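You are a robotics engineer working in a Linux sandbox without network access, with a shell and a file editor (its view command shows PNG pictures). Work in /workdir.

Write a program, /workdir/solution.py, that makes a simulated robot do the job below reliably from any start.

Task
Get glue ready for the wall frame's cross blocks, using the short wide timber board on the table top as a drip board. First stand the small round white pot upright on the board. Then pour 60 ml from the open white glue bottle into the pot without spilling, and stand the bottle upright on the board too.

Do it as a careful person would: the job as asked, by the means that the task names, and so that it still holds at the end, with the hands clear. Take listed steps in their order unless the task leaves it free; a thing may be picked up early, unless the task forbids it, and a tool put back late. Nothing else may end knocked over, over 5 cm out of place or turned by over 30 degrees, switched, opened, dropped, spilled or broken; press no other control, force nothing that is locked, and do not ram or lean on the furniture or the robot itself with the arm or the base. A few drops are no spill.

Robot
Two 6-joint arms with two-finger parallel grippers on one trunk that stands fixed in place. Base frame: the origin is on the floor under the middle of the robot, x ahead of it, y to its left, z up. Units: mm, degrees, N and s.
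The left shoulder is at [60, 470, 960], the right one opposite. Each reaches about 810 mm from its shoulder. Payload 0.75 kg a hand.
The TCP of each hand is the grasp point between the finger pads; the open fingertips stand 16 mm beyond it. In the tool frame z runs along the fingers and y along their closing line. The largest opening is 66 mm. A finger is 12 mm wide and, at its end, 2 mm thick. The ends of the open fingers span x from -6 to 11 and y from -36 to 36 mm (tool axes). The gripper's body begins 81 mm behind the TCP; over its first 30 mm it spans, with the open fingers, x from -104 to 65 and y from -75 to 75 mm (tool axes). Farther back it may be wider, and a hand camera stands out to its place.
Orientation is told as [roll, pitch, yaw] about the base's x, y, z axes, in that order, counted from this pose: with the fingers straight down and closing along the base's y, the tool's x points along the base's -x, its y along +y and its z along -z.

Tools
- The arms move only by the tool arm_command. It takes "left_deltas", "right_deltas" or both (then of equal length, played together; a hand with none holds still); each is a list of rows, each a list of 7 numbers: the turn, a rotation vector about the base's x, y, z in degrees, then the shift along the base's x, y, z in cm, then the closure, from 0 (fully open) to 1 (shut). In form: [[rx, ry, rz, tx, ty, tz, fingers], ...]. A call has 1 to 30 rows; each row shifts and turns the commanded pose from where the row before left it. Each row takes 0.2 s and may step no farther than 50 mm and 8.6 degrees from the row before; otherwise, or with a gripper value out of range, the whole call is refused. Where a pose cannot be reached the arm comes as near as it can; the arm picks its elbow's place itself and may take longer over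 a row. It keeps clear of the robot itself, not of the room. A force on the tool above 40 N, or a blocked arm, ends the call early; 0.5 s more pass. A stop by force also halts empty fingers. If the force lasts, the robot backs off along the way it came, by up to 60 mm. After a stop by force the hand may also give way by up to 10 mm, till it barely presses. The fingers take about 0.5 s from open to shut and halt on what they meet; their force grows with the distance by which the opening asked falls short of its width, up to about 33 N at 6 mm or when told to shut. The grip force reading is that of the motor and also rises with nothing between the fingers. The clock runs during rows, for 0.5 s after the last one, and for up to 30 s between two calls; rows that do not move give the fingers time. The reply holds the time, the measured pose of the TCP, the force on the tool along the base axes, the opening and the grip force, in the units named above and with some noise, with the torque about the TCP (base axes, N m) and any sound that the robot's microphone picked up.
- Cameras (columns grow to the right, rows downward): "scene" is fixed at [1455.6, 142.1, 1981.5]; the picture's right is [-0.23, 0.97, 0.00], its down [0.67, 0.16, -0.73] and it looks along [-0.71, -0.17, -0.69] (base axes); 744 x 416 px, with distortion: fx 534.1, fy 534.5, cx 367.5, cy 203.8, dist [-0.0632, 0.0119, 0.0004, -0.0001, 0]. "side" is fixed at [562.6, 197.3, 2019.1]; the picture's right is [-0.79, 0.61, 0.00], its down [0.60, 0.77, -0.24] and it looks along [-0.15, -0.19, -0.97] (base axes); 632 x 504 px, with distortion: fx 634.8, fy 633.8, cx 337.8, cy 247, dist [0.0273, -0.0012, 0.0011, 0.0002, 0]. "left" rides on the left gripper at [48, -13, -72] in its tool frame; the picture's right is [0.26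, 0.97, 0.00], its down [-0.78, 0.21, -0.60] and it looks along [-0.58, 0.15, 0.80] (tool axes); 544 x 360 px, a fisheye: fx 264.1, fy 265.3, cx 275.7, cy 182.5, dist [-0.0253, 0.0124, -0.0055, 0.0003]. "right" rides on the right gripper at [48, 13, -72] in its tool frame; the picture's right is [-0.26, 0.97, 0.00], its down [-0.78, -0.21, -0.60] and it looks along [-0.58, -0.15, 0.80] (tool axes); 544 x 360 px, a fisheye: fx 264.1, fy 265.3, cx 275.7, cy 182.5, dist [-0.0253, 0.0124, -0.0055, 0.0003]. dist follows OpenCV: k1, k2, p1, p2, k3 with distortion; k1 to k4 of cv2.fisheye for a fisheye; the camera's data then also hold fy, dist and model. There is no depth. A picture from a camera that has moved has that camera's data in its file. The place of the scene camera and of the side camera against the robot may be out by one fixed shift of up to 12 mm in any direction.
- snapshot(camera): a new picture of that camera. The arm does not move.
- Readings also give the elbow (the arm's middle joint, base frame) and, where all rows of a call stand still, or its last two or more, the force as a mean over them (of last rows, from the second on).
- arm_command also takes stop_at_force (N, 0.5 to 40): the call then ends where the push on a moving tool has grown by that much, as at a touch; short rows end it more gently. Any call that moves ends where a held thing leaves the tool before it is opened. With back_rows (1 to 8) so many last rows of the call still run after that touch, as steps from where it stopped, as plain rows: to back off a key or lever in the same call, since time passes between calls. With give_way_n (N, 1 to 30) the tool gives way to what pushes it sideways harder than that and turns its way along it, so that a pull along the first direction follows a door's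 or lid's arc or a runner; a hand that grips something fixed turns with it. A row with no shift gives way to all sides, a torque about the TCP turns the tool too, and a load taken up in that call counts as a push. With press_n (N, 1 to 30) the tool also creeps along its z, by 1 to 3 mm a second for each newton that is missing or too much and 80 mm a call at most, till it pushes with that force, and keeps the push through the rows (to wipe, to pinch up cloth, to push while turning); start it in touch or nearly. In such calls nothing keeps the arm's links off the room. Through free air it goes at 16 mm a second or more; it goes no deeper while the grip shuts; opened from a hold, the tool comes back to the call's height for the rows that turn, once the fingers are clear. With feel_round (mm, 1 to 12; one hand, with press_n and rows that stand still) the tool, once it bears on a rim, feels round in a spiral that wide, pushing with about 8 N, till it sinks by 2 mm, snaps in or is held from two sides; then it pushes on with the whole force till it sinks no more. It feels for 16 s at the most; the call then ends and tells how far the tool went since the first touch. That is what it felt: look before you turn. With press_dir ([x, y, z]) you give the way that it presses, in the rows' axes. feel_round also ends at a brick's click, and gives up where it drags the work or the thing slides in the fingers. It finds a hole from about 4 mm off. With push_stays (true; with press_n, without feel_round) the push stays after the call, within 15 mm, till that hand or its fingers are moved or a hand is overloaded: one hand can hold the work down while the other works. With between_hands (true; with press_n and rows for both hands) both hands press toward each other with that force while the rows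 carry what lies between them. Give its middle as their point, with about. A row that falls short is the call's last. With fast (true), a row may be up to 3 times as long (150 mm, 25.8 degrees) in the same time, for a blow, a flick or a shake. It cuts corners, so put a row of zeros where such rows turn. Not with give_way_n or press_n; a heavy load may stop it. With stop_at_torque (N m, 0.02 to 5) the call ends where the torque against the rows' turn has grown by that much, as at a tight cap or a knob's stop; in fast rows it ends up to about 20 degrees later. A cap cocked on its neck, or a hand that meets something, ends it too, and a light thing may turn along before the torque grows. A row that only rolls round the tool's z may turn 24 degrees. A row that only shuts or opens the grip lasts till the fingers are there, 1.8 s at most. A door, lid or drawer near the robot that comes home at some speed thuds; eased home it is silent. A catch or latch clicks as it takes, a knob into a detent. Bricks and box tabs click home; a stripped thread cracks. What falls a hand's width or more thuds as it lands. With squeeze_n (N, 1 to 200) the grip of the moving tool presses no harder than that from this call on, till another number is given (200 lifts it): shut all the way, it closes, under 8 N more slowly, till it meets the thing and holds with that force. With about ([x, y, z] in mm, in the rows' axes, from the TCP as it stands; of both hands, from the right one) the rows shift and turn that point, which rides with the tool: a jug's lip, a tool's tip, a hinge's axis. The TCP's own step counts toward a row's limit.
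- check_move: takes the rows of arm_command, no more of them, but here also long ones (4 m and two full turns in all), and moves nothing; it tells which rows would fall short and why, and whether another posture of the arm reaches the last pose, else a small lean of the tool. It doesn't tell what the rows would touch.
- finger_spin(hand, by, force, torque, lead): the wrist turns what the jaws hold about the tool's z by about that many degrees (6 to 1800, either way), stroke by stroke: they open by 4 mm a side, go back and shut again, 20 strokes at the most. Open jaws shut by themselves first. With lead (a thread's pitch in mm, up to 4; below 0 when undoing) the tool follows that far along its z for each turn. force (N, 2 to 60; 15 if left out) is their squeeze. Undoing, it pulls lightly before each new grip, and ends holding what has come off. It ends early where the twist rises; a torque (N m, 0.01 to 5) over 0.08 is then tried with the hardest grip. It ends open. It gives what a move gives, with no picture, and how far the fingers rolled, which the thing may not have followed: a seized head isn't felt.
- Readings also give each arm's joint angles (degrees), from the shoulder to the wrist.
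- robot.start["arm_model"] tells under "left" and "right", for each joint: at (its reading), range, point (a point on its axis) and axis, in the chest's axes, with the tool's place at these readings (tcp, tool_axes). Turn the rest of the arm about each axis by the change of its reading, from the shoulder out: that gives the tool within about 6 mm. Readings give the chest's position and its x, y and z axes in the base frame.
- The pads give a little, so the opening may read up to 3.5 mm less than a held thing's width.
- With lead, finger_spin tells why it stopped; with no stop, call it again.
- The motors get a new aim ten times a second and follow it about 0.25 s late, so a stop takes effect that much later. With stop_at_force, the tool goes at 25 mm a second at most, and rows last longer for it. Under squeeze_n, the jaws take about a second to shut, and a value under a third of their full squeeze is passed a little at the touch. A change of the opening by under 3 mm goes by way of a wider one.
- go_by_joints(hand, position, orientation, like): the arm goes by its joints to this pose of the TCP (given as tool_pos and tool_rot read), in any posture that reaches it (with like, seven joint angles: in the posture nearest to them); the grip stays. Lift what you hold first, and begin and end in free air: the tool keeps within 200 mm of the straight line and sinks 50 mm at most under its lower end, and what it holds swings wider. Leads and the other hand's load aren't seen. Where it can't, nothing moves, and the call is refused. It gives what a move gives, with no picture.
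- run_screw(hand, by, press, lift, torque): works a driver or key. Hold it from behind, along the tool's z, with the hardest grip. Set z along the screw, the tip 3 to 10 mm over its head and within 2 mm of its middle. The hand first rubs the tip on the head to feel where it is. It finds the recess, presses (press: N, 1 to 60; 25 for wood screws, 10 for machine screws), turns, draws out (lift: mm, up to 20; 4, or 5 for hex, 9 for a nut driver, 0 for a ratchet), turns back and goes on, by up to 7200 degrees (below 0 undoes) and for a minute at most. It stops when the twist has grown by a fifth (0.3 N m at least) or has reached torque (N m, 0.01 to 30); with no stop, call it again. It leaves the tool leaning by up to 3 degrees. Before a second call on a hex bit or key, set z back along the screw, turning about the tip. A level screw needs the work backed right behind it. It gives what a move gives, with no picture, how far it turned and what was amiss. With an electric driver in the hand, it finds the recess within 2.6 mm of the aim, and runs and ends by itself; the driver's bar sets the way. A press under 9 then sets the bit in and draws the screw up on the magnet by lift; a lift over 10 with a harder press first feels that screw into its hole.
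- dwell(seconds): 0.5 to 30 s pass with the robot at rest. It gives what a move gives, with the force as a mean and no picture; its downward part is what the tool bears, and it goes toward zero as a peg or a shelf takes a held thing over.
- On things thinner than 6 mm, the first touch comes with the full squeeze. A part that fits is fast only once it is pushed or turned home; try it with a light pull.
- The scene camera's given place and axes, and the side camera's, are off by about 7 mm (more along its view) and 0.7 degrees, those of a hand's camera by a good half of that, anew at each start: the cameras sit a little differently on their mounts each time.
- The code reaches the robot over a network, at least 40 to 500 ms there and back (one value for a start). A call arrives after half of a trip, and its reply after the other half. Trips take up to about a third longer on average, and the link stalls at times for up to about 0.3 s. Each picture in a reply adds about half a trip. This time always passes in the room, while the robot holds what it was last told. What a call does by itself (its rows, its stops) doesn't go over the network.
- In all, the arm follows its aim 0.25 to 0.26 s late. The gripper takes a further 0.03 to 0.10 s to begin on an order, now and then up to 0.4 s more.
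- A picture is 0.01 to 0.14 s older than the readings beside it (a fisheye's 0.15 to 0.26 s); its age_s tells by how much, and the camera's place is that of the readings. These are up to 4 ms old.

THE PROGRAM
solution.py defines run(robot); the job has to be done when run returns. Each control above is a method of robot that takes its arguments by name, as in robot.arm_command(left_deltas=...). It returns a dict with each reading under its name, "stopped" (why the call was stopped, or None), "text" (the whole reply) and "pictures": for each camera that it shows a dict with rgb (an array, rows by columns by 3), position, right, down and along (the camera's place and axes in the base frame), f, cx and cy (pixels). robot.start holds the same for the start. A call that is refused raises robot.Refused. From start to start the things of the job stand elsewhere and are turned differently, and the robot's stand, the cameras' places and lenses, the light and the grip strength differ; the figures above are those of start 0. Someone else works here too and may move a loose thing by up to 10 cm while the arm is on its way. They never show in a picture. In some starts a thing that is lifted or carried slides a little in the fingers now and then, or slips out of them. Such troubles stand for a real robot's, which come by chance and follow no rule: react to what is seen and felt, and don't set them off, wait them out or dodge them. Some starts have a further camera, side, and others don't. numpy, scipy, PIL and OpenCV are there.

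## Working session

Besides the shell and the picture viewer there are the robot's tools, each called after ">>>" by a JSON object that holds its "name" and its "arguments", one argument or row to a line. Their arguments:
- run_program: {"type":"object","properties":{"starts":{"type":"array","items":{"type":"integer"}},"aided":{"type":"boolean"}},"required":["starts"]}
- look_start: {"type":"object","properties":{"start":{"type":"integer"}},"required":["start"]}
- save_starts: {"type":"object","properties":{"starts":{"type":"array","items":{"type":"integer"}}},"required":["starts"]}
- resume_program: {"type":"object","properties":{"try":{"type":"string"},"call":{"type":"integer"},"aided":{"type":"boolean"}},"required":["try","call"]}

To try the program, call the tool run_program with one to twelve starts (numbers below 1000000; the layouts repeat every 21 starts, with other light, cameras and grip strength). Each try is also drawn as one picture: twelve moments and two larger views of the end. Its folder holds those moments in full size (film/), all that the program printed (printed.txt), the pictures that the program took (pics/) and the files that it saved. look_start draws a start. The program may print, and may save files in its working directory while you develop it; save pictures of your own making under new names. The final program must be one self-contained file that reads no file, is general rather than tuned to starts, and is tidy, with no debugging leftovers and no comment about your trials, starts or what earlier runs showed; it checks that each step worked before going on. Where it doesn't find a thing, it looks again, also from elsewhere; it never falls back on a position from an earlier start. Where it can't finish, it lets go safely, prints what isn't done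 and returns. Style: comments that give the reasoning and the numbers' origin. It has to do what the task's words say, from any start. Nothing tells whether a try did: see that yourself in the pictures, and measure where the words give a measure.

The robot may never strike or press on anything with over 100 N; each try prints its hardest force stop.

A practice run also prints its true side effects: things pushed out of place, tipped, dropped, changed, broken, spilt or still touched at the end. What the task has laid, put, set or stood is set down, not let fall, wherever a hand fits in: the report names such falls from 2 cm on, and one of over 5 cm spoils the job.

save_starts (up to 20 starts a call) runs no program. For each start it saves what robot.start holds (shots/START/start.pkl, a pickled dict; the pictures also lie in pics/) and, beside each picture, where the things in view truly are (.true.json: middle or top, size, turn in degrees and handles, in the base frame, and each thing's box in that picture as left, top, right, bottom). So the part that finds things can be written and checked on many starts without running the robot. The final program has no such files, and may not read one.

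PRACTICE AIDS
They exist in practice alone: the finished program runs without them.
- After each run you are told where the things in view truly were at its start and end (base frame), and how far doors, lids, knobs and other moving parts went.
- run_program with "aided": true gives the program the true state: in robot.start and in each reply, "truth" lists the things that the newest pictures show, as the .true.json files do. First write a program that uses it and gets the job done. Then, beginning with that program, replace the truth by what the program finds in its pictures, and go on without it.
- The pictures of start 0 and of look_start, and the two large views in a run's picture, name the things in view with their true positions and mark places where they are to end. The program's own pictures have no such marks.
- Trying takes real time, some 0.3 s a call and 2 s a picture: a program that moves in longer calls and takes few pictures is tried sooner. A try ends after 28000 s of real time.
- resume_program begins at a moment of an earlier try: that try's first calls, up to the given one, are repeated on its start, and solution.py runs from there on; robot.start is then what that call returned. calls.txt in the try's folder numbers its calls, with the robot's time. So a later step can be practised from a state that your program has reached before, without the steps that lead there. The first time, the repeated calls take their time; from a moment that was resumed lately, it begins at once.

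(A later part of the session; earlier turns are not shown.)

```bash
cd /workdir/dev; cat src/c_arm.py src/d_plan.py
```

```text
# ---------------------------------------------------------------- the arms

# From the robot's arm model. Joints here are: azimuth, lean of the upper arm, bend of the elbow (0 is straight),
# and the wrist's swivel, bend and roll.
UPPER_ARM, FOREARM, WRIST_TO_TCP, ELBOW_OFFSET = 305.7, 300.0, 200.0, 11.25
# From shoulder to wrist. Near the full 606 mm the joints' friction reads as a great force on the tool and stops the arm.
EASY_STRETCH, FAR_STRETCH, LAST_STRETCH = 555.0, 588.0, 598.0
FULL_OPENING = 66.0
CRUISE_Z = BENCH_Z + 270        # the gripper's body hangs up to 100 mm under the TCP, and the bottle is 168 tall
# A joint that reverses stays put until its command has crossed a band of friction. These widths are a little under
# those measured, so that making up for them does not overshoot.
FRICTION_BAND = np.array([0.3, 2.1, 1.0, 0.7, 0.7, 0.7])
FINGERS_DOWN = np.diag([-1.0, 1.0, -1.0])       # the pose from which the readings count the tool's turn

Held = namedtuple("Held", "thing foot axes")     # the thing's pose is in the tool's frame


class Arm:
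    """One arm and its gripper, moved along straight lines with the joints' friction made up for.

    The hand truly lies up to 30 mm and 8 degrees from where it is read. What the pictures show of that is kept in
    error, which shifts the whole arm, and in tilt, which turns its camera. Both hold while the posture stays similar.
    """

    def __init__(self, robot, side):
        self.robot, self.side = robot, side
        self.inward = 1 if side == "right" else -1      # the way to turn toward the robot's middle
        self.shoulder = np.array(robot.start["chest position"]) + [60.0, -470.0 * self.inward, 0.0]
        self.error, self.tilt = np.zeros(3), np.eye(3)
        self.read(robot.start)
        self.command = self.joints.copy()
        self.in_band = np.zeros(6)      # where each command lies in its friction band, from -1 to 1
        self.closure = 0.0
        self.held = None
        self.seat = None                # the bottle's pose in the own camera's frame, as it sat when it was gripped
        self.slid = 0.0                 # how far it has slid down since

    # Kinematics. All of these take stacks of poses as well.

    def pose_at(self, q):
        upper, fore = np.radians(q[..., 1]), np.radians(q[..., 1] + q[..., 2])
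        out = UPPER_ARM * np.sin(upper) + FOREARM * np.sin(fore)
        up = UPPER_ARM * np.cos(upper) + FOREARM * np.cos(fore)
        R = about_z(q[..., 0]) @ about_y(q[..., 1] + q[..., 2]) @ about_z(q[..., 3]) @ about_y(q[..., 4]) @ about_z(q[..., 5])
        return self.shoulder + heading(q[..., 0]) * out[..., None] + UP * up[..., None] + WRIST_TO_TCP * R[..., 2], R

    def wrist(self, p, R):
        return p - WRIST_TO_TCP * R[..., 2] - self.shoulder

    def arm_joints(self, p, R):
        w = self.wrist(p, R)
        bend = np.arccos(np.clip((norm(w)**2 - UPPER_ARM**2 - FOREARM**2) / (2 * UPPER_ARM * FOREARM), -1.0, 1.0))
        sag = np.arctan2(FOREARM * np.sin(bend), UPPER_ARM + FOREARM * np.cos(bend))
        return np.stack([bearing(w), lean(unit(w)) - np.degrees(sag), np.degrees(bend)], -1)

    def solve(self, p, R, swivel):
        """The joints for a pose. Of the wrist's two postures, the one whose swivel is nearer to the given one."""
        q = self.arm_joints(p, R)
        M = np.swapaxes(about_z(q[..., 0]) @ about_y(q[..., 1] + q[..., 2]), -1, -2) @ R
        way = np.where(np.abs(wrap(bearing(M[..., 2]) - swivel)) <= 90, 1.0, -1.0)[..., None]
        wrist = [bearing(way * M[..., 2]), way[..., 0] * lean(M[..., 2]), bearing(way * M[..., 2, :] * [-1, 1, 0])]
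        return np.concatenate([q, np.stack(wrist, -1)], -1)

    def radial(self, p):
        return bearing(p - self.shoulder)

    def strain(self, p, R, swivel):
        """Cost of a pose for the arm; about 1 is still harmless."""
        q, stretch = self.solve(p, R, swivel), norm(self.wrist(p, R))
        swivel, bend, roll = np.moveaxis(np.abs(q[..., 3:]), -1, 0)
        # With the wrist stretched, a small turn of the tool can ask half a turn of its joints.
        return (over(stretch, EASY_STRETCH, 20) + over(stretch, FAR_STRETCH, 2.5) + over(stretch, 260, -30)
                + over(q[..., 1], 72, 4) + over(swivel, 150, 10) + over(bend, 90, 8) + over(bend, 15, -3) + over(roll, 160, 5))

    # Readings and commands.

    def read(self, reply):
        self.p = reply[self.side + "_tool_pos"] + self.error
        self.levelled = False           # whether error and tilt have been found since the arm last moved
        self.R = Rotation.from_euler("xyz", reply[self.side + "_tool_rot"], degrees=True).as_matrix() @ FINGERS_DOWN
        self.width = reply[self.side + "_gripper_width"]
        # The pose tells the arm's joints more finely than their readings do, but not those of a stretched wrist.
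        wrist = np.array(reply[self.side + "_joint angles"][4:]) * [self.inward, 1, self.inward]
        self.joints = np.append(self.arm_joints(self.p, self.R), wrist)

    def correct(self, shift):
        self.error, self.shoulder, self.p = self.error + shift, self.shoulder + shift, self.p + shift

    def lag(self):
        return self.command - self.joints

    def push(self):
        """How far the command lies under the hand. In free air weight keeps that negative, even on the way down."""
        return self.p[2] - self.pose_at(self.command)[0][2]

    def settle(self, reply, command):
        """Take in the reply to a command. Tells whether the arm got to its end."""
        lag = self.lag()
        before = self.joints  # DEV
        self.read(reply)
        done = not reply["stopped"] and "out of reach" not in reply["text"]
        if done:
            self.in_band = np.clip(self.in_band + 2 * (command - self.joints - lag) / FRICTION_BAND, -1, 1)
            self.command = command
        else:       # the rest of the command is dropped
            note("STOP", self.side, reply["stopped"], self.p, reply[self.side + "_contact_force"], self.joints)  # DEV
            self.command, self.in_band = self.joints.copy(), np.zeros(6)
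        trace("play", self.side, before, self.joints, self.command, self.in_band, reply, bool(self.held))  # DEV
        if self.held and self.width < 1:
            name, self.held = self.held.thing.name, None
            raise Trouble(f"the {name} slipped out of the fingers")
        return done

    def play(self, commands):
        """Run through joint commands as rows of arm_command."""
        commands = np.vstack([self.command, commands])
        p, R = self.pose_at(commands)
        # A row may step 50 mm and 8.6 degrees.
        size = np.maximum(norm(np.diff(p, axis=0)) / 45, norm(turn_of(R[1:] @ np.swapaxes(R[:-1], 1, 2))) / 8)
        steps = [np.linspace(a, b, max(math.ceil(n), 1) + 1)[1:] for a, b, n in zip(commands, commands[1:], size)]
        commands = np.vstack([self.command, *steps])
        for first in range(0, len(commands) - 1, 30):
            part = commands[first:first + 31]
            p, R = self.pose_at(part)
            rows = np.column_stack([turn_of(R[1:] @ np.swapaxes(R[:-1], 1, 2)), np.diff(p, axis=0) / 10,
                                    np.full(len(part) - 1, self.closure)])
            if not self.settle(self.robot.arm_command(**{self.side + "_deltas": rows.tolist()}), part[-1]):
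                return False
        return True

    def hop(self, command):
        """Go to a joint command by the joints. Unlike rows this passes a stretched wrist, and it sets the command anew."""
        p, R = self.pose_at(command)
        like = np.insert(command + [0, -ELBOW_OFFSET, ELBOW_OFFSET, 0, 0, 0], 2, 0.0)
        like[::2] *= self.inward
        rpy = Rotation.from_matrix(R @ FINGERS_DOWN).as_euler("xyz", degrees=True)
        try:
            reply = self.robot.go_by_joints(hand=self.side, position=(p - self.error).tolist(), orientation=rpy.tolist(),
                                            like=like.tolist())
        except self.robot.Refused:      # it finds no way near the end of the arm's reach; rows come as near as they can
            note("hop refused", self.joints, command)  # DEV
            return self.play([command])
        return self.settle(reply, command)

    def follow(self, path):
        """Lead the joints along a path. Each one that reverses gets its command led across its friction band."""
        commands, in_band, last = [], self.in_band, self.joints
        for q in path:
            # The command crosses by four times the wanted move, so that a tiny move cannot throw a joint far.
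            in_band, last = np.clip(in_band + 8 * (q - last) / FRICTION_BAND, -1, 1), q
            commands.append(self.command + q - self.joints + (in_band - self.in_band) * FRICTION_BAND / 2)
        bends = np.array([self.command[4]] + [command[4] for command in commands])
        stretched = (np.minimum(np.abs(bends[1:]), np.abs(bends[:-1])) < 6) | (bends[1:] * bends[:-1] < 0)
        for by_joints, group in itertools.groupby(zip(stretched, commands), key=lambda pair: pair[0]):
            part = [command for _, command in group]
            if not (self.hop(part[-1]) if by_joints else self.play(part)):
                return False
        return True

    def path_to(self, p, R, swivel, speed):
        """Joints that take the TCP along a straight line, easing in and out, while the wrist's joints turn evenly."""
        goal = self.solve(p, R, swivel)
        goal[3:] = np.clip(goal[3:], [-174, -104, -174], [174, 125, 174])       # the wrist's ranges
        if norm(self.wrist(p, R)) > LAST_STRETCH + 4:
            raise Trouble(f"the {self.side} arm cannot reach the place")
        # A row takes 0.2 s. At 100 mm/s the joints turn by up to 6 degrees a row.
        rows = max(norm(p - self.p) / 0.2, np.abs(goal - self.joints).max() / 0.06) / speed
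        t = np.linspace(0, 1, math.ceil(rows) + 2)[1:, None]
        share = (t + t * t * (3 - 2 * t)) / 2
        path = self.joints + share * (goal - self.joints)
        for _ in range(10):
            path[:, :3] += 0.6 * (self.arm_joints(self.p + share * (p - self.p), self.pose_at(path)[1]) - path[:, :3])
        return path

    def move(self, p, R, swivel=None, speed=90.0, within=8.0):
        """Go to a pose at about speed (mm/s), and correct until the reading is within so many mm of it."""
        stops, free_lag = 0, self.lag()
        for _ in range(5):
            if not self.follow(self.path_to(p, R, self.joints[3] if swivel is None else swivel, speed)):
                stops, speed = stops + 1, speed * 0.6       # the joints' friction alone can cause a stop now and then
                if stops == 3:
                    raise Trouble(f"something stops the {self.side} arm")
            elif norm(p - self.p) < within and norm(turn_of(R @ self.R.T)) < max(within / 2, 2):
                return
            elif np.abs(self.lag()).max() > 6 or self.push() > 20:      # twice what friction and load explain
                self.play([self.joints + free_lag])
                raise Trouble(f"the {self.side} hand has run into something")
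        note("miss", self.side, p - self.p, turn_of(R @ self.R.T))  # DEV
        if norm(p - self.p) > within + 10 or norm(turn_of(R @ self.R.T)) > within / 2 + 8:
            raise Trouble(f"the {self.side} arm does not get to its place")

    def shift(self, by, **options):
        self.move(self.p + by, self.R, **options)

    def drawn_in(self, p, R, stretch):
        """p, drawn level toward the shoulder until the arm is stretched no more than that."""
        while norm(self.wrist(p, R)) > stretch and norm(self.wrist(p, R) * FLAT) > 50:
            p = p - 2 * unit(self.wrist(p, R) * FLAT)
        return p

    def travel(self, p, R, swivel, within=8.0):
        """Take the empty hand to a pose by way of the cruising height, where it does all its turning."""
        if norm(p - self.p) > 70 or norm(turn_of(R @ self.R.T)) > 30:
            self.correct(-self.error)
            self.tilt = np.eye(3)
            if self.p[2] < CRUISE_Z - 30:
                self.move(self.drawn_in(self.p * FLAT + CRUISE_Z * UP, self.R, EASY_STRETCH), self.R, speed=140, within=30)
            if p[2] < CRUISE_Z - 10:
                self.move(self.drawn_in(p * FLAT + CRUISE_Z * UP, R, EASY_STRETCH), R, swivel, speed=140, within=30)
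        self.move(p, R, swivel, speed=120, within=within)

    def park(self):
        """Fingers down, in front of the own shoulder and short of the bench."""
        self.travel(self.shoulder + [240.0, 0.0, 210.0], tool_axes(0.0, 90.0), 0.0, within=30)

    def roll(self, angle, per_row):
        """Turn the last joint alone, so that the others stay where friction holds them."""
        steps = np.linspace(0, angle, math.ceil(abs(angle) / per_row) + 1)[1:]
        return self.follow(self.joints + np.outer(steps, np.eye(6)[5]))

    def tipping(self):
        """How far the tool is rolled to its right about its fingers, from closing level with the camera underneath."""
        return np.degrees(np.arctan2(self.R[2, 1], -self.R[2, 0]))

    def rise(self, by):
        """Go up by that much, and as little back as the arm's reach allows."""
        self.move(self.drawn_in(self.p + by * UP, self.R, FAR_STRETCH), self.R, speed=60, within=12)

    def open_to(self, width):
        """Set the fingers and give them time to get there."""
        self.closure, self.held = 1 - width / FULL_OPENING, None
        self.play([self.command] * 2)

    def view(self):
        return View(self.robot.snapshot(camera=self.side)["pictures"][self.side], self)

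    # Holding a thing.

    def grip(self, thing, foot, axes):
        """Shut on a thing that has this pose in the tool's frame."""
        self.open_to(0)
        note("width", self.width)  # DEV
        if not thing.grip_widths[0] < self.width < thing.grip_widths[1]:
            raise Trouble(f"the fingers did not close on the {thing.name}")
        if thing is BOTTLE:
            view, foot_at, axes_at = self.view(), self.p + self.tilt.T @ self.R @ foot, self.tilt.T @ self.R @ axes
            drop = collar_drop(view, foot_at, axes_at) or 0.0
            if drop > 8:        # good grips read up to 2
                raise Trouble("the fingers are too high on the bottle or too short of it")
            self.seat = view.axes @ (foot_at - drop * axes_at[:, 2] - view.eye), view.axes @ axes_at
        self.held, self.slid = Held(thing, foot, axes), 0.0

    def carried(self):
        """The pose of the held thing."""
        return self.p + self.R @ self.held.foot, self.R @ self.held.axes

    def follow_slide(self):
        """Follow up a slide of the held bottle. The hand's own camera tells that to about 3 mm."""
        view = self.view()
        slid = collar_drop(view, view.eye + self.seat[0] @ view.axes, view.axes.T @ self.seat[1])
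        if slid is not None and abs(slid - self.slid) > 3:
            self.held = self.held._replace(foot=self.held.foot - (slid - self.slid) * self.held.axes[:, 2])
            self.slid = slid

    def holds_badly(self):
        """Whether the upper edge of the fingers has got near the bottle's shoulder, where it would slip out."""
        return self.held.thing is BOTTLE and (abs(self.slid) > 12 or self.width < BOTTLE.grip_widths[0])

    def check_hold(self):
        self.follow_slide()
        if self.holds_badly():
            raise Trouble("the bottle has slid in the fingers")

    def carry(self, foot, R, swivel=None, **options):
        """Bring the held thing's foot to a point, or as near as the arm reaches, with the tool at R."""
        self.move(self.drawn_in(foot - R @ self.held.foot, R, LAST_STRETCH), R, swivel, **options)

    def touch_down(self, gap, sure):
        """Lower the held thing, which hangs about gap over its support, until that bears it.

        The part of the way that is sure to be free goes at once, the rest in steps of 5 mm. A hand that friction holds
        stops sinking too, so there has to be a push as well: 6 mm of it press with about 4 N.
        """
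        line, R, lowest = self.p.copy(), self.R, self.p[2] - gap - 35
        stalls, free_lag = 0, self.lag()
        for step in [max(sure, 5)] + [5] * 40:
            z = self.p[2]
            line[2] = z - step
            self.follow(self.path_to(line, R, self.joints[3], 50))
            stalls = stalls + 1 if z - self.p[2] < 1.5 else 0
            trace("sink", self.p[2] - lowest - 35, self.command - self.joints)  # DEV
            if self.push() < -2:
                free_lag = self.lag()
            if self.push() > (6 if stalls > 1 else 20):
                note("touch at", self.p[2] - lowest - 35, self.push(), free_lag)  # DEV
                self.play([self.joints + free_lag])     # or the hand would drop as it lets go
                return
            if self.p[2] < lowest:
                break
        raise Trouble(f"there is nothing under the {self.held.thing.name} to stand it on")


# ---------------------------------------------------------------- planning

# The gripper's body as given, and the wrist behind it, as points in the tool's frame.
HAND = np.vstack([np.stack(grid(np.linspace(-104, 65, 7), np.linspace(-75, 75, 7), (-81, -111)), -1),
                  oval(45.0, -160.0, 8), oval(45.0, -200.0, 8)])
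BODY_GRIP_Z = 90.0      # well under the bottle's shoulder, yet so high that the hand's body clears bench and board
HOVER = 28.0            # things are carried this far over the board: heights are read up to 20 mm off
# Wrist postures. The bottle's arm keeps its wrist hinged sideways, which leaves the last joint room to pour.
HINGED_DOWN, HINGED_SIDEWAYS = 0.0, 70.0


def crowding(p, R, places):
    """Cost of the hand's body coming within 20 mm of the bench or of the boxes round the things at places."""
    points = p[..., None, :] + HAND @ np.swapaxes(R, -1, -2)
    gap = points[..., 2] - BENCH_Z
    for thing, foot, axes in places:
        gap = np.minimum(gap, np.max(np.abs((points - foot) @ axes) - thing.solid.max(0), -1))
    return over(gap.min(-1), 20, -6)


def board_margin(board, points):
    """How far inside the board's edges the points lie."""
    foot, axes = board
    return np.min(BOARD_SIZE[:2] / 2 - np.abs((points - foot) @ axes)[..., :2], -1)


def board_spots(board, radius):
    """Places on the board for a foot of that radius, and what it costs to be near an edge there."""
    foot, axes = board
    spots = foot + np.stack(grid(np.arange(-105, 106, 7.5), np.arange(-30, 31, 7.5), [BOARD_SIZE[2]]), -1) @ axes.T
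    spare = board_margin(board, spots) - radius
    keep = spare >= 9       # things are set down to within about that much
    return spots[keep], over(spare[keep], 33, -12) + over(spare[keep], 15, -4)


def nearness(distance):
    """Cost of the bottle standing so far from the pot. They would touch at 65 to 74 mm, as the oval is turned."""
    return over(distance, 120, -22) + over(distance, 90, -4)


def choose_pot_spot(board, pot_arm, bottle_arm, places):
    """A place that both arms reach and that leaves room for the bottle.

    With level fingers an arm reaches 715 mm from its shoulder with ease and 772 mm at its far stretch. Pouring needs
    a reserve, since the tipped bottle's weight draws the hand short.
    """
    def level_reach(points, reserve):
        distance = norm((points - bottle_arm.shoulder) * FLAT)
        return over(distance, 715, 25) + over(distance + reserve, 772, 4)

    spots, cost = board_spots(board, POT_FOOT)
    others, other_cost = board_spots(board, BOTTLE_HALF.mean())
    cost += over(norm((spots - pot_arm.shoulder) * FLAT), 680, 22) + level_reach(spots, 10)
    cost += sum(over(norm((spots - foot) * FLAT), 100, -6) for _, foot, _ in places)
    cost += np.min(other_cost + level_reach(others, 0) + nearness(norm(spots[:, None] - others)), 1)
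    return spots[np.argmin(cost + norm(spots - board[0]) / 1000)]


def upright_axes(held, azimuth, slant=0.0):
    """The tool's axes that face azimuth and hold a thing upright, however it sits in the fingers; then raised by slant."""
    R = tool_axes(0.0, 0.0)
    R = turn(turn_between(R @ held.axes[:, 2], UP)) @ R
    return about_z(azimuth) @ about_y(-slant) @ about_z(-azimuth_of(R)) @ R


def plan_landing(arm, held, spots, spot_cost, places):
    """Cost, spot and tool's axes for standing a held thing on the best of spots.

    To reach far, the fingers are raised by a slant: the thing then lands on the edge of its foot and settles.
    The bottle would topple from 28 degrees, the squat pot from 60.
    """
    swivel, easy_turn, easy_slant = (HINGED_DOWN, 0, 10.0) if held.thing is POT else (HINGED_SIDEWAYS, 20, 3.5)
    plans = []
    for turned, slant in zip(*grid(np.arange(-36, 37, 6), np.arange(0, 2.6, 0.5) * easy_slant)):
        R = upright_axes(held, arm.radial(spots) + turned, slant)
        p = spots - R @ held.foot
        cost = spot_cost + arm.strain(p + HOVER * UP, R, swivel)
        cost += ((turned - easy_turn) / 40)**2 + (slant / easy_slant)**2
        best = np.argsort(cost)[:12]        # the hand's room is costly to work out
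        cost = cost[best] + crowding(p[best], R[best], places)
        plans.append((cost.min(), spots[best[cost.argmin()]], R[best[cost.argmin()]]))
    return min(plans, key=lambda plan: plan[0])


def plan_bottle_landing(arm, held, board, pot_foot, places, hovering_at=None):
    spots, cost = board_spots(board, BOTTLE_HALF.mean())
    cost += nearness(norm((spots - pot_foot) * FLAT))
    if hovering_at is not None:     # among spots that are as good, stay
        cost += np.minimum(norm((spots - hovering_at) * FLAT), 20) / 40
    return plan_landing(arm, held, spots, cost, places)


def rim_grip(foot, azimuth, down, side):
    """The pose that pinches the pot's wall on its left (side 1) or right (-1), one finger inside and one outside."""
    # The fingers widen toward the hand, and the flatter they lie the sooner their lower edge meets the rim behind
    # the pinch. So they go in a little ahead of the pot's middle, and less deep when flat.
    z = POT_HEIGHT + np.interp(down, [30, 45, 55], [3, -2, -7])
    p = foot + UP * z + heading(azimuth + 90 * side) * (POT_RIM - 2.5) + heading(azimuth) * 6
    return p, turn(-7 * side * heading(azimuth)) @ tool_axes(azimuth, down)       # the wall flares by 7 degrees


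def plan_pot_grip(arm, foot, spot, places):
    """Azimuth, pitch and side of a pinch that also suits standing the pot on spot. Steep is safe, flat reaches far."""
    turns, plans = np.arange(-40.0, 41, 5), []
    for down, side in itertools.product(range(30, 66, 5), (-1, 1)):
        p, R = rim_grip(foot, arm.radial(foot) + turns, down, side)
        cost = arm.strain(p, R, HINGED_DOWN) + crowding(p, R, places) + (turns / 40)**2
        held = Held(POT, (foot - p[0]) @ R[0], R[0].T)
        cost += plan_landing(arm, held, spot[None], 0.0, places)[0] + over(down, 62, -15) + over(down, 55, -3.5)
        plans.append((cost.min(), arm.radial(foot) + turns[cost.argmin()], down, side))
    return min(plans)[1:]


def pour_pose(rim, held, azimuth, down, roll):
    """The tool's pose at a roll, for the bottle as it is held.

    Drips fall straight down and a full stream lands 20 mm ahead, so the mouth stays 10 mm short of the middle
    of the rim. It comes down as the bottle tips, at the rate that a pure roll gives, to 36 mm over the rim.
    """
    R = tool_axes(azimuth, down, roll)
    along = R @ held.axes[:, 2]
    foot_clear = MOUTH_Z * along[..., 2] + BOTTLE_HALF[1] * norm(along * FLAT) + 22 - POT_HEIGHT
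    height = np.maximum(36 + 1.15 * np.maximum(93 - lean(along), 0), foot_clear)
    mouth = rim - 10 * unit(along * FLAT) + UP * height[..., None]
    return mouth - MOUTH_Z * along - R @ held.foot, R


def plan_pour(arm, held, pot_foot, places):
    """Cost, azimuth and pitch of the tool for pouring. The tool points left of the pot and tips to its right."""
    grip_down = lean(upright_axes(held, 0.0)[:, 2]) - 90
    turns, down = grid(np.arange(10, 51, 5), np.arange(5, 31, 5))
    azimuth, cost = arm.radial(pot_foot) + turns, ((down - grip_down) / 15)**2 + ((turns - 28) / 20)**2
    for roll in (70.0, 100.0):
        p, R = pour_pose(pot_foot + UP * POT_HEIGHT, held, azimuth, down, roll)
        cost += (arm.strain(p, R, HINGED_SIDEWAYS) + crowding(p, R, places)) / 2
    return cost.min(), azimuth[cost.argmin()], down[cost.argmin()]


def plan_bottle_grip(arm, bottle, board, pot_foot, places):
    """Azimuth and pitch for gripping the bottle across its narrow way, with a view to pouring and standing it."""
    foot, axes = bottle
    end, skew = grid((0, 180), np.arange(-35, 36, 5))
    azimuth, plans = bearing(axes[:, 0]) + end + skew, []
    for down in (5.0, 10.0, 15.0, 20.0, 25.0):
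        p, R = foot + UP * BODY_GRIP_Z, tool_axes(azimuth, down)
        # Skewed by 35 degrees the bottle is 52 mm wide, which still leaves 7 mm beside each finger.
        cost = (skew / 18)**2 + over(down, 20, -12) + over(down, 20, 8)
        for back in (0, 55, 110):
            pose = p - heading(azimuth) * back, R
            cost += (arm.strain(*pose, HINGED_SIDEWAYS) + crowding(*pose, places)) / 2
        in_tool = tool_axes(0.0, down).T
        held = Held(BOTTLE, -BODY_GRIP_Z * in_tool[:, 2], in_tool)
        cost += plan_pour(arm, held, pot_foot, places)[0] + plan_bottle_landing(arm, held, board, pot_foot, places)[0]
        plans.append((cost.min(), azimuth[cost.argmin()], down))
    note("plan bottle", np.array(min(plans)))  # DEV
    return min(plans)[1:]


# How a hand's camera looks at a place: at a point so high over it, from out mm away and up mm higher, and so many
# degrees off the tool's direction. The picture spans 76 degrees from that direction; the fingertips show at 28.
Stance = namedtuple("Stance", "height out up off")
WIDE_LOOK = Stance(0, 200, 360, 22)         # through the clear field over the fingertips
CLOSE_LOOK = Stance(50, 165, 250, 31)       # the fingers pass well over the bottle
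BOARD_LOOK = Stance(80, 280, 290, 33)       # takes in a bottle that hangs over the board
GLUE_LOOK = Stance(50, 145, 175, 38)        # takes in the pot's far wall and the bottle's mouth over it


def plan_overlook(arm, place, stance):
    """A pose, rolled over so that the camera is on top, that shows a place midway between the fingers.

    The tool points inward of the place: that gives the wrist room for the half turn and leaves room for the other hand.
    """
    turns, = grid(np.arange(5, 46, 5))
    R = tool_axes(arm.radial(place) + arm.inward * turns, np.degrees(np.arctan2(stance.up, stance.out)) - stance.off, 180.0)
    camera = np.array([48.0, 13.0 * arm.inward, -72.0])     # the fingers pass about 90 mm from it
    sight = unit(about_y(-stance.off)[:, 2] - [0, camera[1] / 90, 0]) * math.hypot(stance.out, stance.up)
    p = place + UP * stance.height - R @ (camera + sight)
    best = np.argmin(arm.strain(p, R, 60.0 * arm.inward) + ((turns - 18) / 15)**2)
    return p[best], R[best], 60.0 * arm.inward
```

```bash
cd /workdir/dev; cat src/e_job.py
```

```text
# ---------------------------------------------------------------- the job

# Search merit and fit quality: true finds score about 0.3 to 0.5 in both, look-alikes 0.2 at most.
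GOOD_MERIT, GOOD_FIT = 0.14, 0.22
BOARD_Z = BENCH_Z + BOARD_SIZE[2]
ML_PER_DEGREE = 13.0    # near level, the glue's surface in the bottle is 150 by 64 mm and swings about the lip
ENOUGH_ML = DOSE_ML - 2
SAFE_ROLL = 62.0        # even a nearly full bottle would not run before about 68 degrees


class Job:
    def __init__(self, robot):
        self.robot = robot
        self.right, self.left = Arm(robot, "right"), Arm(robot, "left")
        self.cameras = [camera for camera in ("scene", "side") if camera in robot.start["pictures"]]
        self.at = {}            # the poses of the standing things, by name
        self.refuted = {}       # the places where a close look has just found nothing, by name
        self.origin = {}        # for each arm, the joints with which it had lifted its thing, and by how much
        self.volume = 0.0
        self.undone = ["the pot is not on the board", "the glue is not poured", "the bottle is not on the board"]

    def places(self, *things):
        return [(thing, *self.at[thing.name]) for thing in things if thing.name in self.at]

    def on_board(self, thing):
        return thing.name in self.at and self.at[thing.name][0][2] == BOARD_Z

    def support(self, thing, foot):
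        """The height at which a thing stands whose foot is seen there. Near the board's edge the height seen decides."""
        if thing is BOARD or board_margin(self.at["board"], foot) + (foot[2] - (BENCH_Z + BOARD_Z) / 2) / 2 < 0:
            return BENCH_Z
        return BOARD_Z

    # Looking.

    def sightings(self, view, thing, centre, span, last):
        """Good finds of a thing round centre or on the board, as (merit, Fit). Those near its last pose count more."""
        areas = [(centre * FLAT + UP * BENCH_Z, span)]
        if thing is not BOARD and norm((self.at["board"][0] - centre) * FLAT) < max(span) + BOARD_SIZE[0] / 2:
            areas.append((self.at["board"][0] * FLAT + UP * BOARD_Z, (144, 144)))
        others = [foot for other, foot, _ in self.places(POT, BOTTLE) if thing is not other and thing is not BOARD]
        found = []
        for middle, half in areas:
            guesses = [last] if last and last[0][2] == middle[2] else []
            for merit, f in search(view, thing, middle, half, guesses):
                if guesses and norm((f.foot - last[0]) * FLAT) < 40:     # there, a good contour is proof enough
                    merit = max(1.5 * merit, f.quality * GOOD_MERIT / GOOD_FIT)
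                free = all(norm((f.foot - other) * FLAT) > 55 for other in others)
                if merit > GOOD_MERIT and free and self.support(thing, f.foot) == middle[2]:
                    found.append((merit, f))
        return found

    def locate(self, views, thing, last):
        """Find a thing anywhere in reach: in the fixed cameras' views, or else with the free hands' cameras."""
        found = [entry for view in views for entry in self.sightings(view, thing, np.array([580.0, 0, 0]), (288, 624), last)]
        if thing.name in self.refuted:
            place = self.refuted.pop(thing.name)
            found = [entry for entry in found if norm((entry[1].foot - place) * FLAT) > 40]
        for arm, y in ((self.right, -150), (self.left, 150), (self.right, -400), (self.left, 400)):
            if not found and not arm.held:
                centre = np.array([580.0, y, BENCH_Z])
                arm.travel(*plan_overlook(arm, centre, WIDE_LOOK), within=30)
                found = self.sightings(arm.view(), thing, centre, (240, 240), last)
                arm.park()
        if not found:
            raise Trouble(f"the {thing.name} is nowhere to be seen")
        best = max(found, key=lambda entry: entry[0])[1]
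        foot = np.mean([f.foot for _, f in found if norm(f.foot - best.foot) < 25], 0)
        self.at[thing.name] = foot * FLAT + UP * self.support(thing, best.foot), best.axes
        note("located", thing.name, self.at[thing.name][0] - true(thing)[0], [round(float(m), 2) for m, _ in found])  # DEV

    def survey(self):
        """Find everything that is not in a hand, afresh."""
        views = [View(self.robot.snapshot(camera=camera)["pictures"][camera]) for camera in self.cameras]
        before, self.at = self.at, {}
        for thing, in_hand in ((BOARD, None), (POT, self.right.held), (BOTTLE, self.left.held)):
            if not in_hand:
                self.locate(views, thing, before.get(thing.name))

    def level(self, view, thing, f, z):
        """Take in the fit of a standing thing in a hand's view.

        Such a thing is upright and at a known height, so its tilt and height in the view are the hand's errors. So are
        the first 25 mm of its shift, unless the hand has been levelled already; the rest is a move of the thing.
        """
        arm = view.arm
        shift = (self.at[thing.name][0] - f.foot) * FLAT
        shift *= 0 if arm.levelled else 25 / max(norm(shift), 25)
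        self.at[thing.name] = (f.foot + shift) * FLAT + z * UP, f.axes
        arm.correct(self.at[thing.name][0] - f.foot)
        arm.tilt, arm.levelled = arm.tilt @ f.tilt, True
        view.place_camera()
        if thing is BOARD and self.on_board(POT):
            # Seen broadside, the board can tell its distance 25 mm wrong. The round pot on it sets bounds to that;
            # blur makes it look up to 3 % too large, which is 13 mm too near.
            pot = track(view, POT, *self.at["pot"], (15, 15, 15, 1, 1, 1))
            ray = unit(self.at["board"][0] - view.eye)
            nearer = (BOARD_Z - pot.foot[2]) / ray[2]
            note("ranged", nearer, pot.quality)  # DEV
            if pot.quality > GOOD_FIT and abs(nearer) < 35:
                arm.correct((nearer - np.clip(nearer, -3, 13)) * ray)
                view.place_camera()

    def inspect(self, arm, thing, stance):
        """Look down on a thing with a hand's camera, following it if it has been moved. Gives the levelled view."""
        tilt, aimed = np.eye(3), False
        for _ in range(4):
            foot, axes = self.at[thing.name]
            p, R, swivel = plan_overlook(arm, foot, stance)
            arm.travel(p, tilt @ R, swivel, within=6 if aimed else 16)
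            view = arm.view()
            found = self.sightings(view, thing, foot, (144, 144), (foot, axes))
            if not found:
                self.refuted[thing.name] = foot
                break
            f = max(found, key=lambda entry: entry[0])[1]
            judge("inspect %s" % [round(float(m), 2) for m, _ in found], thing, view, f)  # DEV
            z = self.support(thing, f.foot)
            if norm(f.foot - foot) > 70:
                self.at[thing.name] = f.foot * FLAT + z * UP, f.axes
                continue
            self.level(view, thing, f, z)
            # A hand that is far off its stance may hide a part of the thing behind a finger, which spoils the fit.
            miss = (self.at[thing.name][0] - arm.p) @ arm.tilt.T @ arm.R - (foot - p) @ R
            note("aim", miss)  # DEV
            if aimed or norm(miss) < 0.08 * math.hypot(stance.out, stance.up):
                return view
            tilt, aimed = arm.tilt, True
        raise Trouble(f"the {thing.name} cannot be made out from close by")

    def update(self, view, thing):
        """Follow up a standing thing in a hand's view, and level the view by it."""
        arm, (foot, axes) = view.arm, self.at[thing.name]
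        for passes_left in (2, 1, 0):
            f = track(view, thing, foot, axes, (15, 15, 1.5, 0.4, 0.4, 6) if arm.levelled else (15, 15, 10, 4, 4, 6))
            judge("update", thing, view, f)  # DEV
            if arm.levelled or f.quality > 1.5 * GOOD_FIT or not passes_left:
                break
            arm.tilt = arm.tilt @ f.tilt        # a tilt of over 6 degrees is only found by stages
            view.place_camera()
        if f.quality < GOOD_FIT:
            raise Trouble(f"the {thing.name} is not where it was")
        self.level(view, thing, f, foot[2])

    def update_on_board(self, view, thing):
        """Correct and give the pose of a thing that stands on the board, from a view that is levelled by the board."""
        f = track(view, thing, *self.at[thing.name], (15, 15, 8, 2, 2, 8))
        judge("on board", thing, view, f)  # DEV
        if f.quality < GOOD_FIT:
            raise Trouble(f"the {thing.name} is not where it was")
        ray = shown(view, f)[0] - view.eye      # where the line of sight to its foot meets the board
        self.at[thing.name] = (view.eye + ray * (BOARD_Z - view.eye[2]) / ray[2]) * FLAT + BOARD_Z * UP, f.axes
        return self.at[thing.name]

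    def confirm(self, arm, thing):
        """A last look before the fingers go round a thing. So close, only a part of it shows: enough to tell if it is gone."""
        view = arm.view()
        f = track(view, thing, *self.at[thing.name], (15, 15, 5, 4, 4, 6))
        judge("confirm", thing, view, f)  # DEV
        if f.quality < 0.7 * GOOD_FIT or norm((f.foot - self.at[thing.name][0]) * FLAT) > 14:
            raise Trouble(f"the {thing.name} is not where it was")

    @staticmethod
    def update_held(view, arm):
        """Correct the pose of a held thing from the other hand's levelled view. Tells whether it was seen."""
        held, pivot = arm.held, arm.p
        foot, axes = arm.carried()
        # The pinched pot can swing about the fingers' closing line, so if it is not found at once it is sought swung too.
        for swing in (0, 15, -15, 30, -30) if held.thing is POT else (0,):
            swung = turn(swing * arm.R[:, 1])
            start = pivot + swung @ (foot - pivot)
            tried = track(view, held.thing, start, swung @ axes, (12, 12, 10, 5, 5, 8), pivot)
            if not swing or tried.quality > f.quality + 0.03:
                f, shift, in_tool = tried, tried.tilt @ (tried.foot - start), arm.R.T @ tried.tilt @ swung
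            if f.quality > 1.25 * GOOD_FIT:
                break
        judge("held %d" % swing, held.thing, view, f, pivot)  # DEV
        if f.quality < GOOD_FIT:
            return False
        arm.held = Held(held.thing, in_tool @ arm.R @ held.foot, arm.R.T @ f.tilt @ f.axes)
        # From this far, blur makes the small white pot look about 2 % too large, and so too near.
        arm.correct(shift + (0.02 * (f.foot - view.eye) if held.thing is POT else 0))
        return True

    def stands_on_board(self, thing, view=None):
        """Whether a thing stands upright with its whole foot on the board, in a view that is levelled by the board."""
        if not self.on_board(thing):
            return False
        foot, axes = self.update_on_board(view or self.inspect(self.right, BOARD, BOARD_LOOK), thing)
        spare = board_margin(self.at["board"], foot + thing.solid[thing.solid[:, 2] == 0] @ axes.T).min()
        note("STANDS", thing.name, "spare", spare, "true margin", board_margin((true(BOARD)[0], about_z(true(BOARD)[1])), true(thing)[0]))  # DEV
        return spare > -3       # the fits are good to about that much

    # Taking up and setting down.

    def take_up(self, arm, thing, foot, axes):
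        """Shut on a thing that has this pose in the tool's frame, and lift it to the carrying height."""
        arm.grip(thing, foot, axes)
        rise = BOARD_Z + HOVER - self.at.pop(thing.name)[0][2]
        self.origin[arm] = arm.joints, 0.0
        arm.rise(rise)
        self.origin[arm] = arm.joints, rise

    def carry_back(self, arm):
        """Bring the held thing over the place where it came from, which is known to be clear."""
        joints, _ = self.origin[arm]
        p, R = arm.pose_at(joints)
        if norm((p - arm.p) * FLAT) > 20:
            arm.move(p + max(arm.slid, 0) * UP, R, joints[3], speed=60)

    def put_back(self, arm):
        self.carry_back(arm)
        arm.touch_down(self.origin[arm][1], sure=0)
        self.let_go(arm)

    def let_go(self, arm):
        """Open, and leave the way that the fingers came: up from the pot's rim, back from the bottle."""
        if arm is self.right:
            arm.open_to(14)     # a leaning pot slides gently down between the fingers
            arm.open_to(36)     # wider, and the inner finger would meet the wall as the pot narrows
            arm.rise(45)
        else:
            arm.open_to(FULL_OPENING)
            arm.shift(-75 * heading(azimuth_of(arm.R)) + 10 * UP, speed=60, within=15)
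        arm.closure = 0.0

    def set_down(self, arm, watcher, plan):
        """Stand the held thing on the board; plan() gives the landing as things stand at the moment.

        The other hand's camera sees thing and board together, so that neither arm's error matters.
        """
        thing, seen = arm.held.thing, [False]
        for _ in range(5):
            _, spot, R = plan()
            note("set_down", spot + HOVER * UP - arm.carried()[0], "lean", lean(arm.carried()[1][:, 2]), true(thing)[2], "slant", lean(R @ arm.held.axes[:, 2]), "error", arm.error, "margin", board_margin(self.at["board"], spot), "stretch", norm(arm.wrist(spot + HOVER * UP - R @ arm.held.foot, R)))  # DEV
            if seen[-1] and norm((spot - arm.carried()[0]) * FLAT) < 6 and lean(arm.R @ R[2]) < 5:
                break
            arm.carry(spot + HOVER * UP, R, HINGED_DOWN if thing is POT else HINGED_SIDEWAYS, speed=80, within=4)
            if thing is BOTTLE:
                arm.follow_slide()
            view = watcher.view()
            self.update(view, BOARD)
            seen.append(self.update_held(view, arm))
        if not any(seen):
            raise Trouble(f"the {thing.name} cannot be seen over the board")
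        foot, axes = arm.carried()
        gap = (foot + thing.solid @ axes.T)[:, 2].min() - BOARD_Z
        arm.touch_down(gap, sure=gap - 14)
        self.at[thing.name] = foot * FLAT + BOARD_Z * UP, about_z(bearing(axes[:, 0]))
        self.let_go(arm)
        view = watcher.view()
        self.update(view, BOARD)
        if not self.stands_on_board(thing, view):
            raise Trouble(f"the {thing.name} stands over the board's edge")

    # The pot.

    def pot_spot(self):
        return choose_pot_spot(self.at["board"], self.right, self.left, self.places(BOTTLE))

    def pick_pot(self):
        arm = self.right
        self.inspect(arm, POT, CLOSE_LOOK)
        foot = self.at["pot"][0]
        azimuth, down, side = plan_pot_grip(arm, foot, self.pot_spot(), self.places(BOARD, BOTTLE))
        note("plan pot", down, side, azimuth)  # DEV
        # From here the camera, which sits under the tool, sees the whole pot between the fingers.
        arm.travel(foot - 70 * heading(azimuth) + 85 * UP, tool_axes(azimuth, np.clip(down, 45, 60)), HINGED_DOWN)
        self.update(arm.view(), POT)
        foot, tilt = self.at["pot"][0], arm.tilt
        p, R = rim_grip(foot, azimuth, down, side)
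        R = tilt @ R
        arm.closure = 1 - 44 / FULL_OPENING
        arm.move(arm.drawn_in(p + 40 * UP, R, LAST_STRETCH), R, HINGED_DOWN, within=5)
        self.confirm(arm, POT)
        arm.move(p, R, speed=50, within=4)
        self.take_up(arm, POT, (foot - arm.p) @ tilt.T @ arm.R, arm.R.T @ tilt)

    def stand_pot(self):
        if self.left.held:      # its camera is needed
            self.put_back(self.left)
        self.inspect(self.left, BOARD, BOARD_LOOK)
        if not self.right.held:
            self.pick_pot()

        def plan():
            return plan_landing(self.right, self.right.held, self.pot_spot()[None], 0.0, self.places(BOARD, BOTTLE))

        self.set_down(self.right, self.left, plan)

    # The bottle.

    def pick_bottle(self):
        arm = self.left
        self.inspect(arm, BOTTLE, CLOSE_LOOK)
        azimuth, down = plan_bottle_grip(arm, self.at["bottle"], self.at["board"], self.at["pot"][0], self.places(BOARD, POT))
        R = tool_axes(azimuth, down)
        arm.travel(self.at["bottle"][0] + BODY_GRIP_Z * UP - 110 * heading(azimuth), R, HINGED_SIDEWAYS)
        for back in (60, -4):       # at 60 mm the fingertips are still short of the bottle
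            self.update(arm.view(), BOTTLE)
            arm.move(self.at["bottle"][0] + BODY_GRIP_Z * UP - back * heading(azimuth), arm.tilt @ R, speed=50, within=4)
        # The fingers centre the bottle and turn its long axis their way.
        self.take_up(arm, BOTTLE, (self.at["bottle"][0] - arm.p) @ R * [1, 0, 1], R.T @ about_z(azimuth))
        arm.check_hold()

    def stand_bottle(self):
        arm = self.left
        if not arm.held:
            self.pick_bottle()
        view = self.inspect(self.right, BOARD, BOARD_LOOK)
        self.update_on_board(view, POT)
        arm.follow_slide()
        if board_margin(self.at["board"], arm.carried()[0]) > -60:      # then it is in the picture
            self.update_held(view, arm)

        def plan():
            return plan_bottle_landing(arm, arm.held, self.at["board"], self.at["pot"][0], self.places(BOARD, POT), arm.carried()[0])

        self.set_down(arm, self.right, plan)

    # The glue.

    def watch_pot(self):
        """The right hand's levelled view of the pot; measures the glue in it."""
        view = self.right.view()
        self.update(view, POT)
        self.volume = glue_volume(view, self.at["pot"][0])
        return view

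    def mouth_offset(self):
        """How far the bottle's mouth is from its place, which is 10 mm short of the pot's middle."""
        foot, axes = self.left.carried()
        return (foot + MOUTH_Z * axes[:, 2] + 10 * unit(axes[:, 2] * FLAT) - self.at["pot"][0]) * FLAT

    def pouring_aim(self):
        return plan_pour(self.left, self.left.held, self.at["pot"][0], self.places(BOARD, POT))[1:]

    def tip_until_it_runs(self):
        """Tip the bottle step by step, keeping its mouth over the pot, until the glue in the pot grows."""
        arm, before, roll, doubts = self.left, self.volume, SAFE_ROLL, 0
        spare = 25      # the loaded arm sags by up to that much unseen
        while True:
            if roll == SAFE_ROLL:
                aim = self.pouring_aim()
            p, R = pour_pose(self.at["pot"][0] + POT_HEIGHT * UP, arm.held, *aim, roll)
            arm.move(arm.drawn_in(p + spare * UP, R, LAST_STRETCH), R, speed=50, within=5)
            arm.check_hold()
            seen = self.update_held(self.watch_pot(), arm)
            tilt = lean(arm.carried()[1][:, 2])
            note("roll", roll, "tilt", tilt, true(BOTTLE)[2], "mouth", self.mouth_offset(), "error", arm.error, "str", norm(arm.wrist(arm.p, arm.R)), "ml", self.volume)  # DEV
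            if self.volume > before + (2 if before else 0):
                return
            # At the end of its reach the arm may not get nearer. Up to 21 mm off, the stream still clears the rim.
            if seen and norm(self.mouth_offset()) < 12 + 3 * doubts:
                # Near level, a step lets out half a dose at the most.
                roll, doubts = roll + (6.0 if tilt < 72 else DOSE_ML / 2 / ML_PER_DEGREE), 0
            else:
                doubts += 1
            spare = 0 if seen else spare
            if doubts > 3:
                raise Trouble("the bottle's mouth cannot be seen over the pot")
            if roll > 125:
                raise Trouble("no glue comes out of the bottle")

    def dose(self, last):
        """Pour in pulses, beginning with the bottle just running; last is what the pot held before it ran.

        Falling glue heaps up in the pot and hides 5 to 10 ml, so the bottle is tipped back for each measurement.
        A pulse lets out a good half of what stands over the lip; the rest is allowed for in the next one.
        """
        arm = self.left
        depth = arm.tipping()
        for _ in range(16):
            arm.roll(depth - 9 - arm.tipping(), 5.0)
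            self.robot.dwell(seconds=0.6)
            arm.check_hold()
            seen = self.update_held(self.watch_pot(), arm)
            missing, gained = DOSE_ML - self.volume, max(self.volume - last, 0)
            note("ML", self.volume, "depth", depth, "mouth", self.mouth_offset())  # DEV
            if self.volume > ENOUGH_ML:
                return
            if seen and norm(self.mouth_offset()) > 15:
                arm.carry(arm.carried()[0] - self.mouth_offset(), arm.R, speed=40, within=4)
            # Never more than 5 ml too much stands over the lip, so even runny glue cannot overshoot by more.
            depth += np.clip((min(1.6 * missing, missing + 5) - 0.8 * gained) / ML_PER_DEGREE, -1.5, 2.3)
            last = self.volume
            arm.roll(depth - arm.tipping(), 2.0)
            note("pulse", arm.tipping(), true(BOTTLE)[2])  # DEV
            self.robot.dwell(seconds=1.5)
        raise Trouble("no more glue comes out of the bottle")

    def pour(self):
        arm = self.left
        if not arm.held:
            self.pick_bottle()
        before = self.volume = glue_volume(self.inspect(self.right, POT, GLUE_LOOK), self.at["pot"][0])
        if before > ENOUGH_ML:
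            return
        arm.check_hold()
        azimuth = self.pouring_aim()[0]
        # The foot dips by 15 mm on the way between upright and tipped.
        beside = self.at["pot"][0] + 120 * heading(azimuth + 90) + (HOVER + 20) * UP, upright_axes(arm.held, azimuth)
        arm.carry(*beside, HINGED_SIDEWAYS)
        arm.check_hold()
        try:
            self.tip_until_it_runs()
            self.dose(before)
        finally:
            if arm.held:    # stop the glue first, and let the last drip fall into the pot
                arm.roll(min(SAFE_ROLL - arm.tipping(), 0), 6.0)
                arm.carry(*beside, speed=60, within=12)

    # The whole.

    def do_what_is_left(self):
        self.survey()
        if not self.stands_on_board(POT):
            self.stand_pot()
        self.undone = ["the glue is not poured", "the bottle is not on the board"]
        if self.volume <= ENOUGH_ML:
            self.pour()
        self.undone = ["the bottle is not on the board"]
        if not self.stands_on_board(BOTTLE):
            self.stand_bottle()
        self.undone = ["the hands are not clear"]
        self.clear_hands()
        self.undone = ["pot and bottle could not both be seen on the board at the end"]
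        self.survey()
        if not (self.on_board(POT) and self.on_board(BOTTLE)):
            raise Trouble("something has left the board")

    def clear_hands(self):
        """Take the hands out of the way: a loaded one back over where its load came from, an empty one home."""
        for arm in (self.left, self.right):
            if arm.held and arm.holds_badly():
                self.put_back(arm)
            if arm.held:
                self.carry_back(arm)
            else:
                if arm.closure > 0.9 or arm.p[2] < BENCH_Z + 140:
                    self.let_go(arm)
                arm.closure = 0.0
                arm.park()


def run(robot):
    job, troubles = Job(robot), []
    # Each attempt takes stock afresh and does what is left. A trouble that keeps coming back is not one of chance.
    while len(troubles) < 10 and not any(troubles.count(trouble) > 3 for trouble in troubles):
        try:
            if troubles:
                job.clear_hands()
            else:       # this makes the commanded poses known
                job.left.hop(job.left.joints)
                job.right.hop(job.right.joints)
            job.do_what_is_left()
            print(f"Done: pot and bottle stand on the board, with {job.volume:.0f} ml of glue in the pot.")
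            return
        except Trouble as trouble:
            print(f"Trouble: {trouble}.")
            troubles.append(str(trouble))
            note("TROUBLE", str(trouble))  # DEV
    for arm in (job.left, job.right):
        try:
            if arm.held:
                job.put_back(arm)
            arm.park()
        except Trouble as trouble:
            print(f"Trouble: {trouble}.")
    print("Not done:", "; ".join(job.undone) + ".")
```

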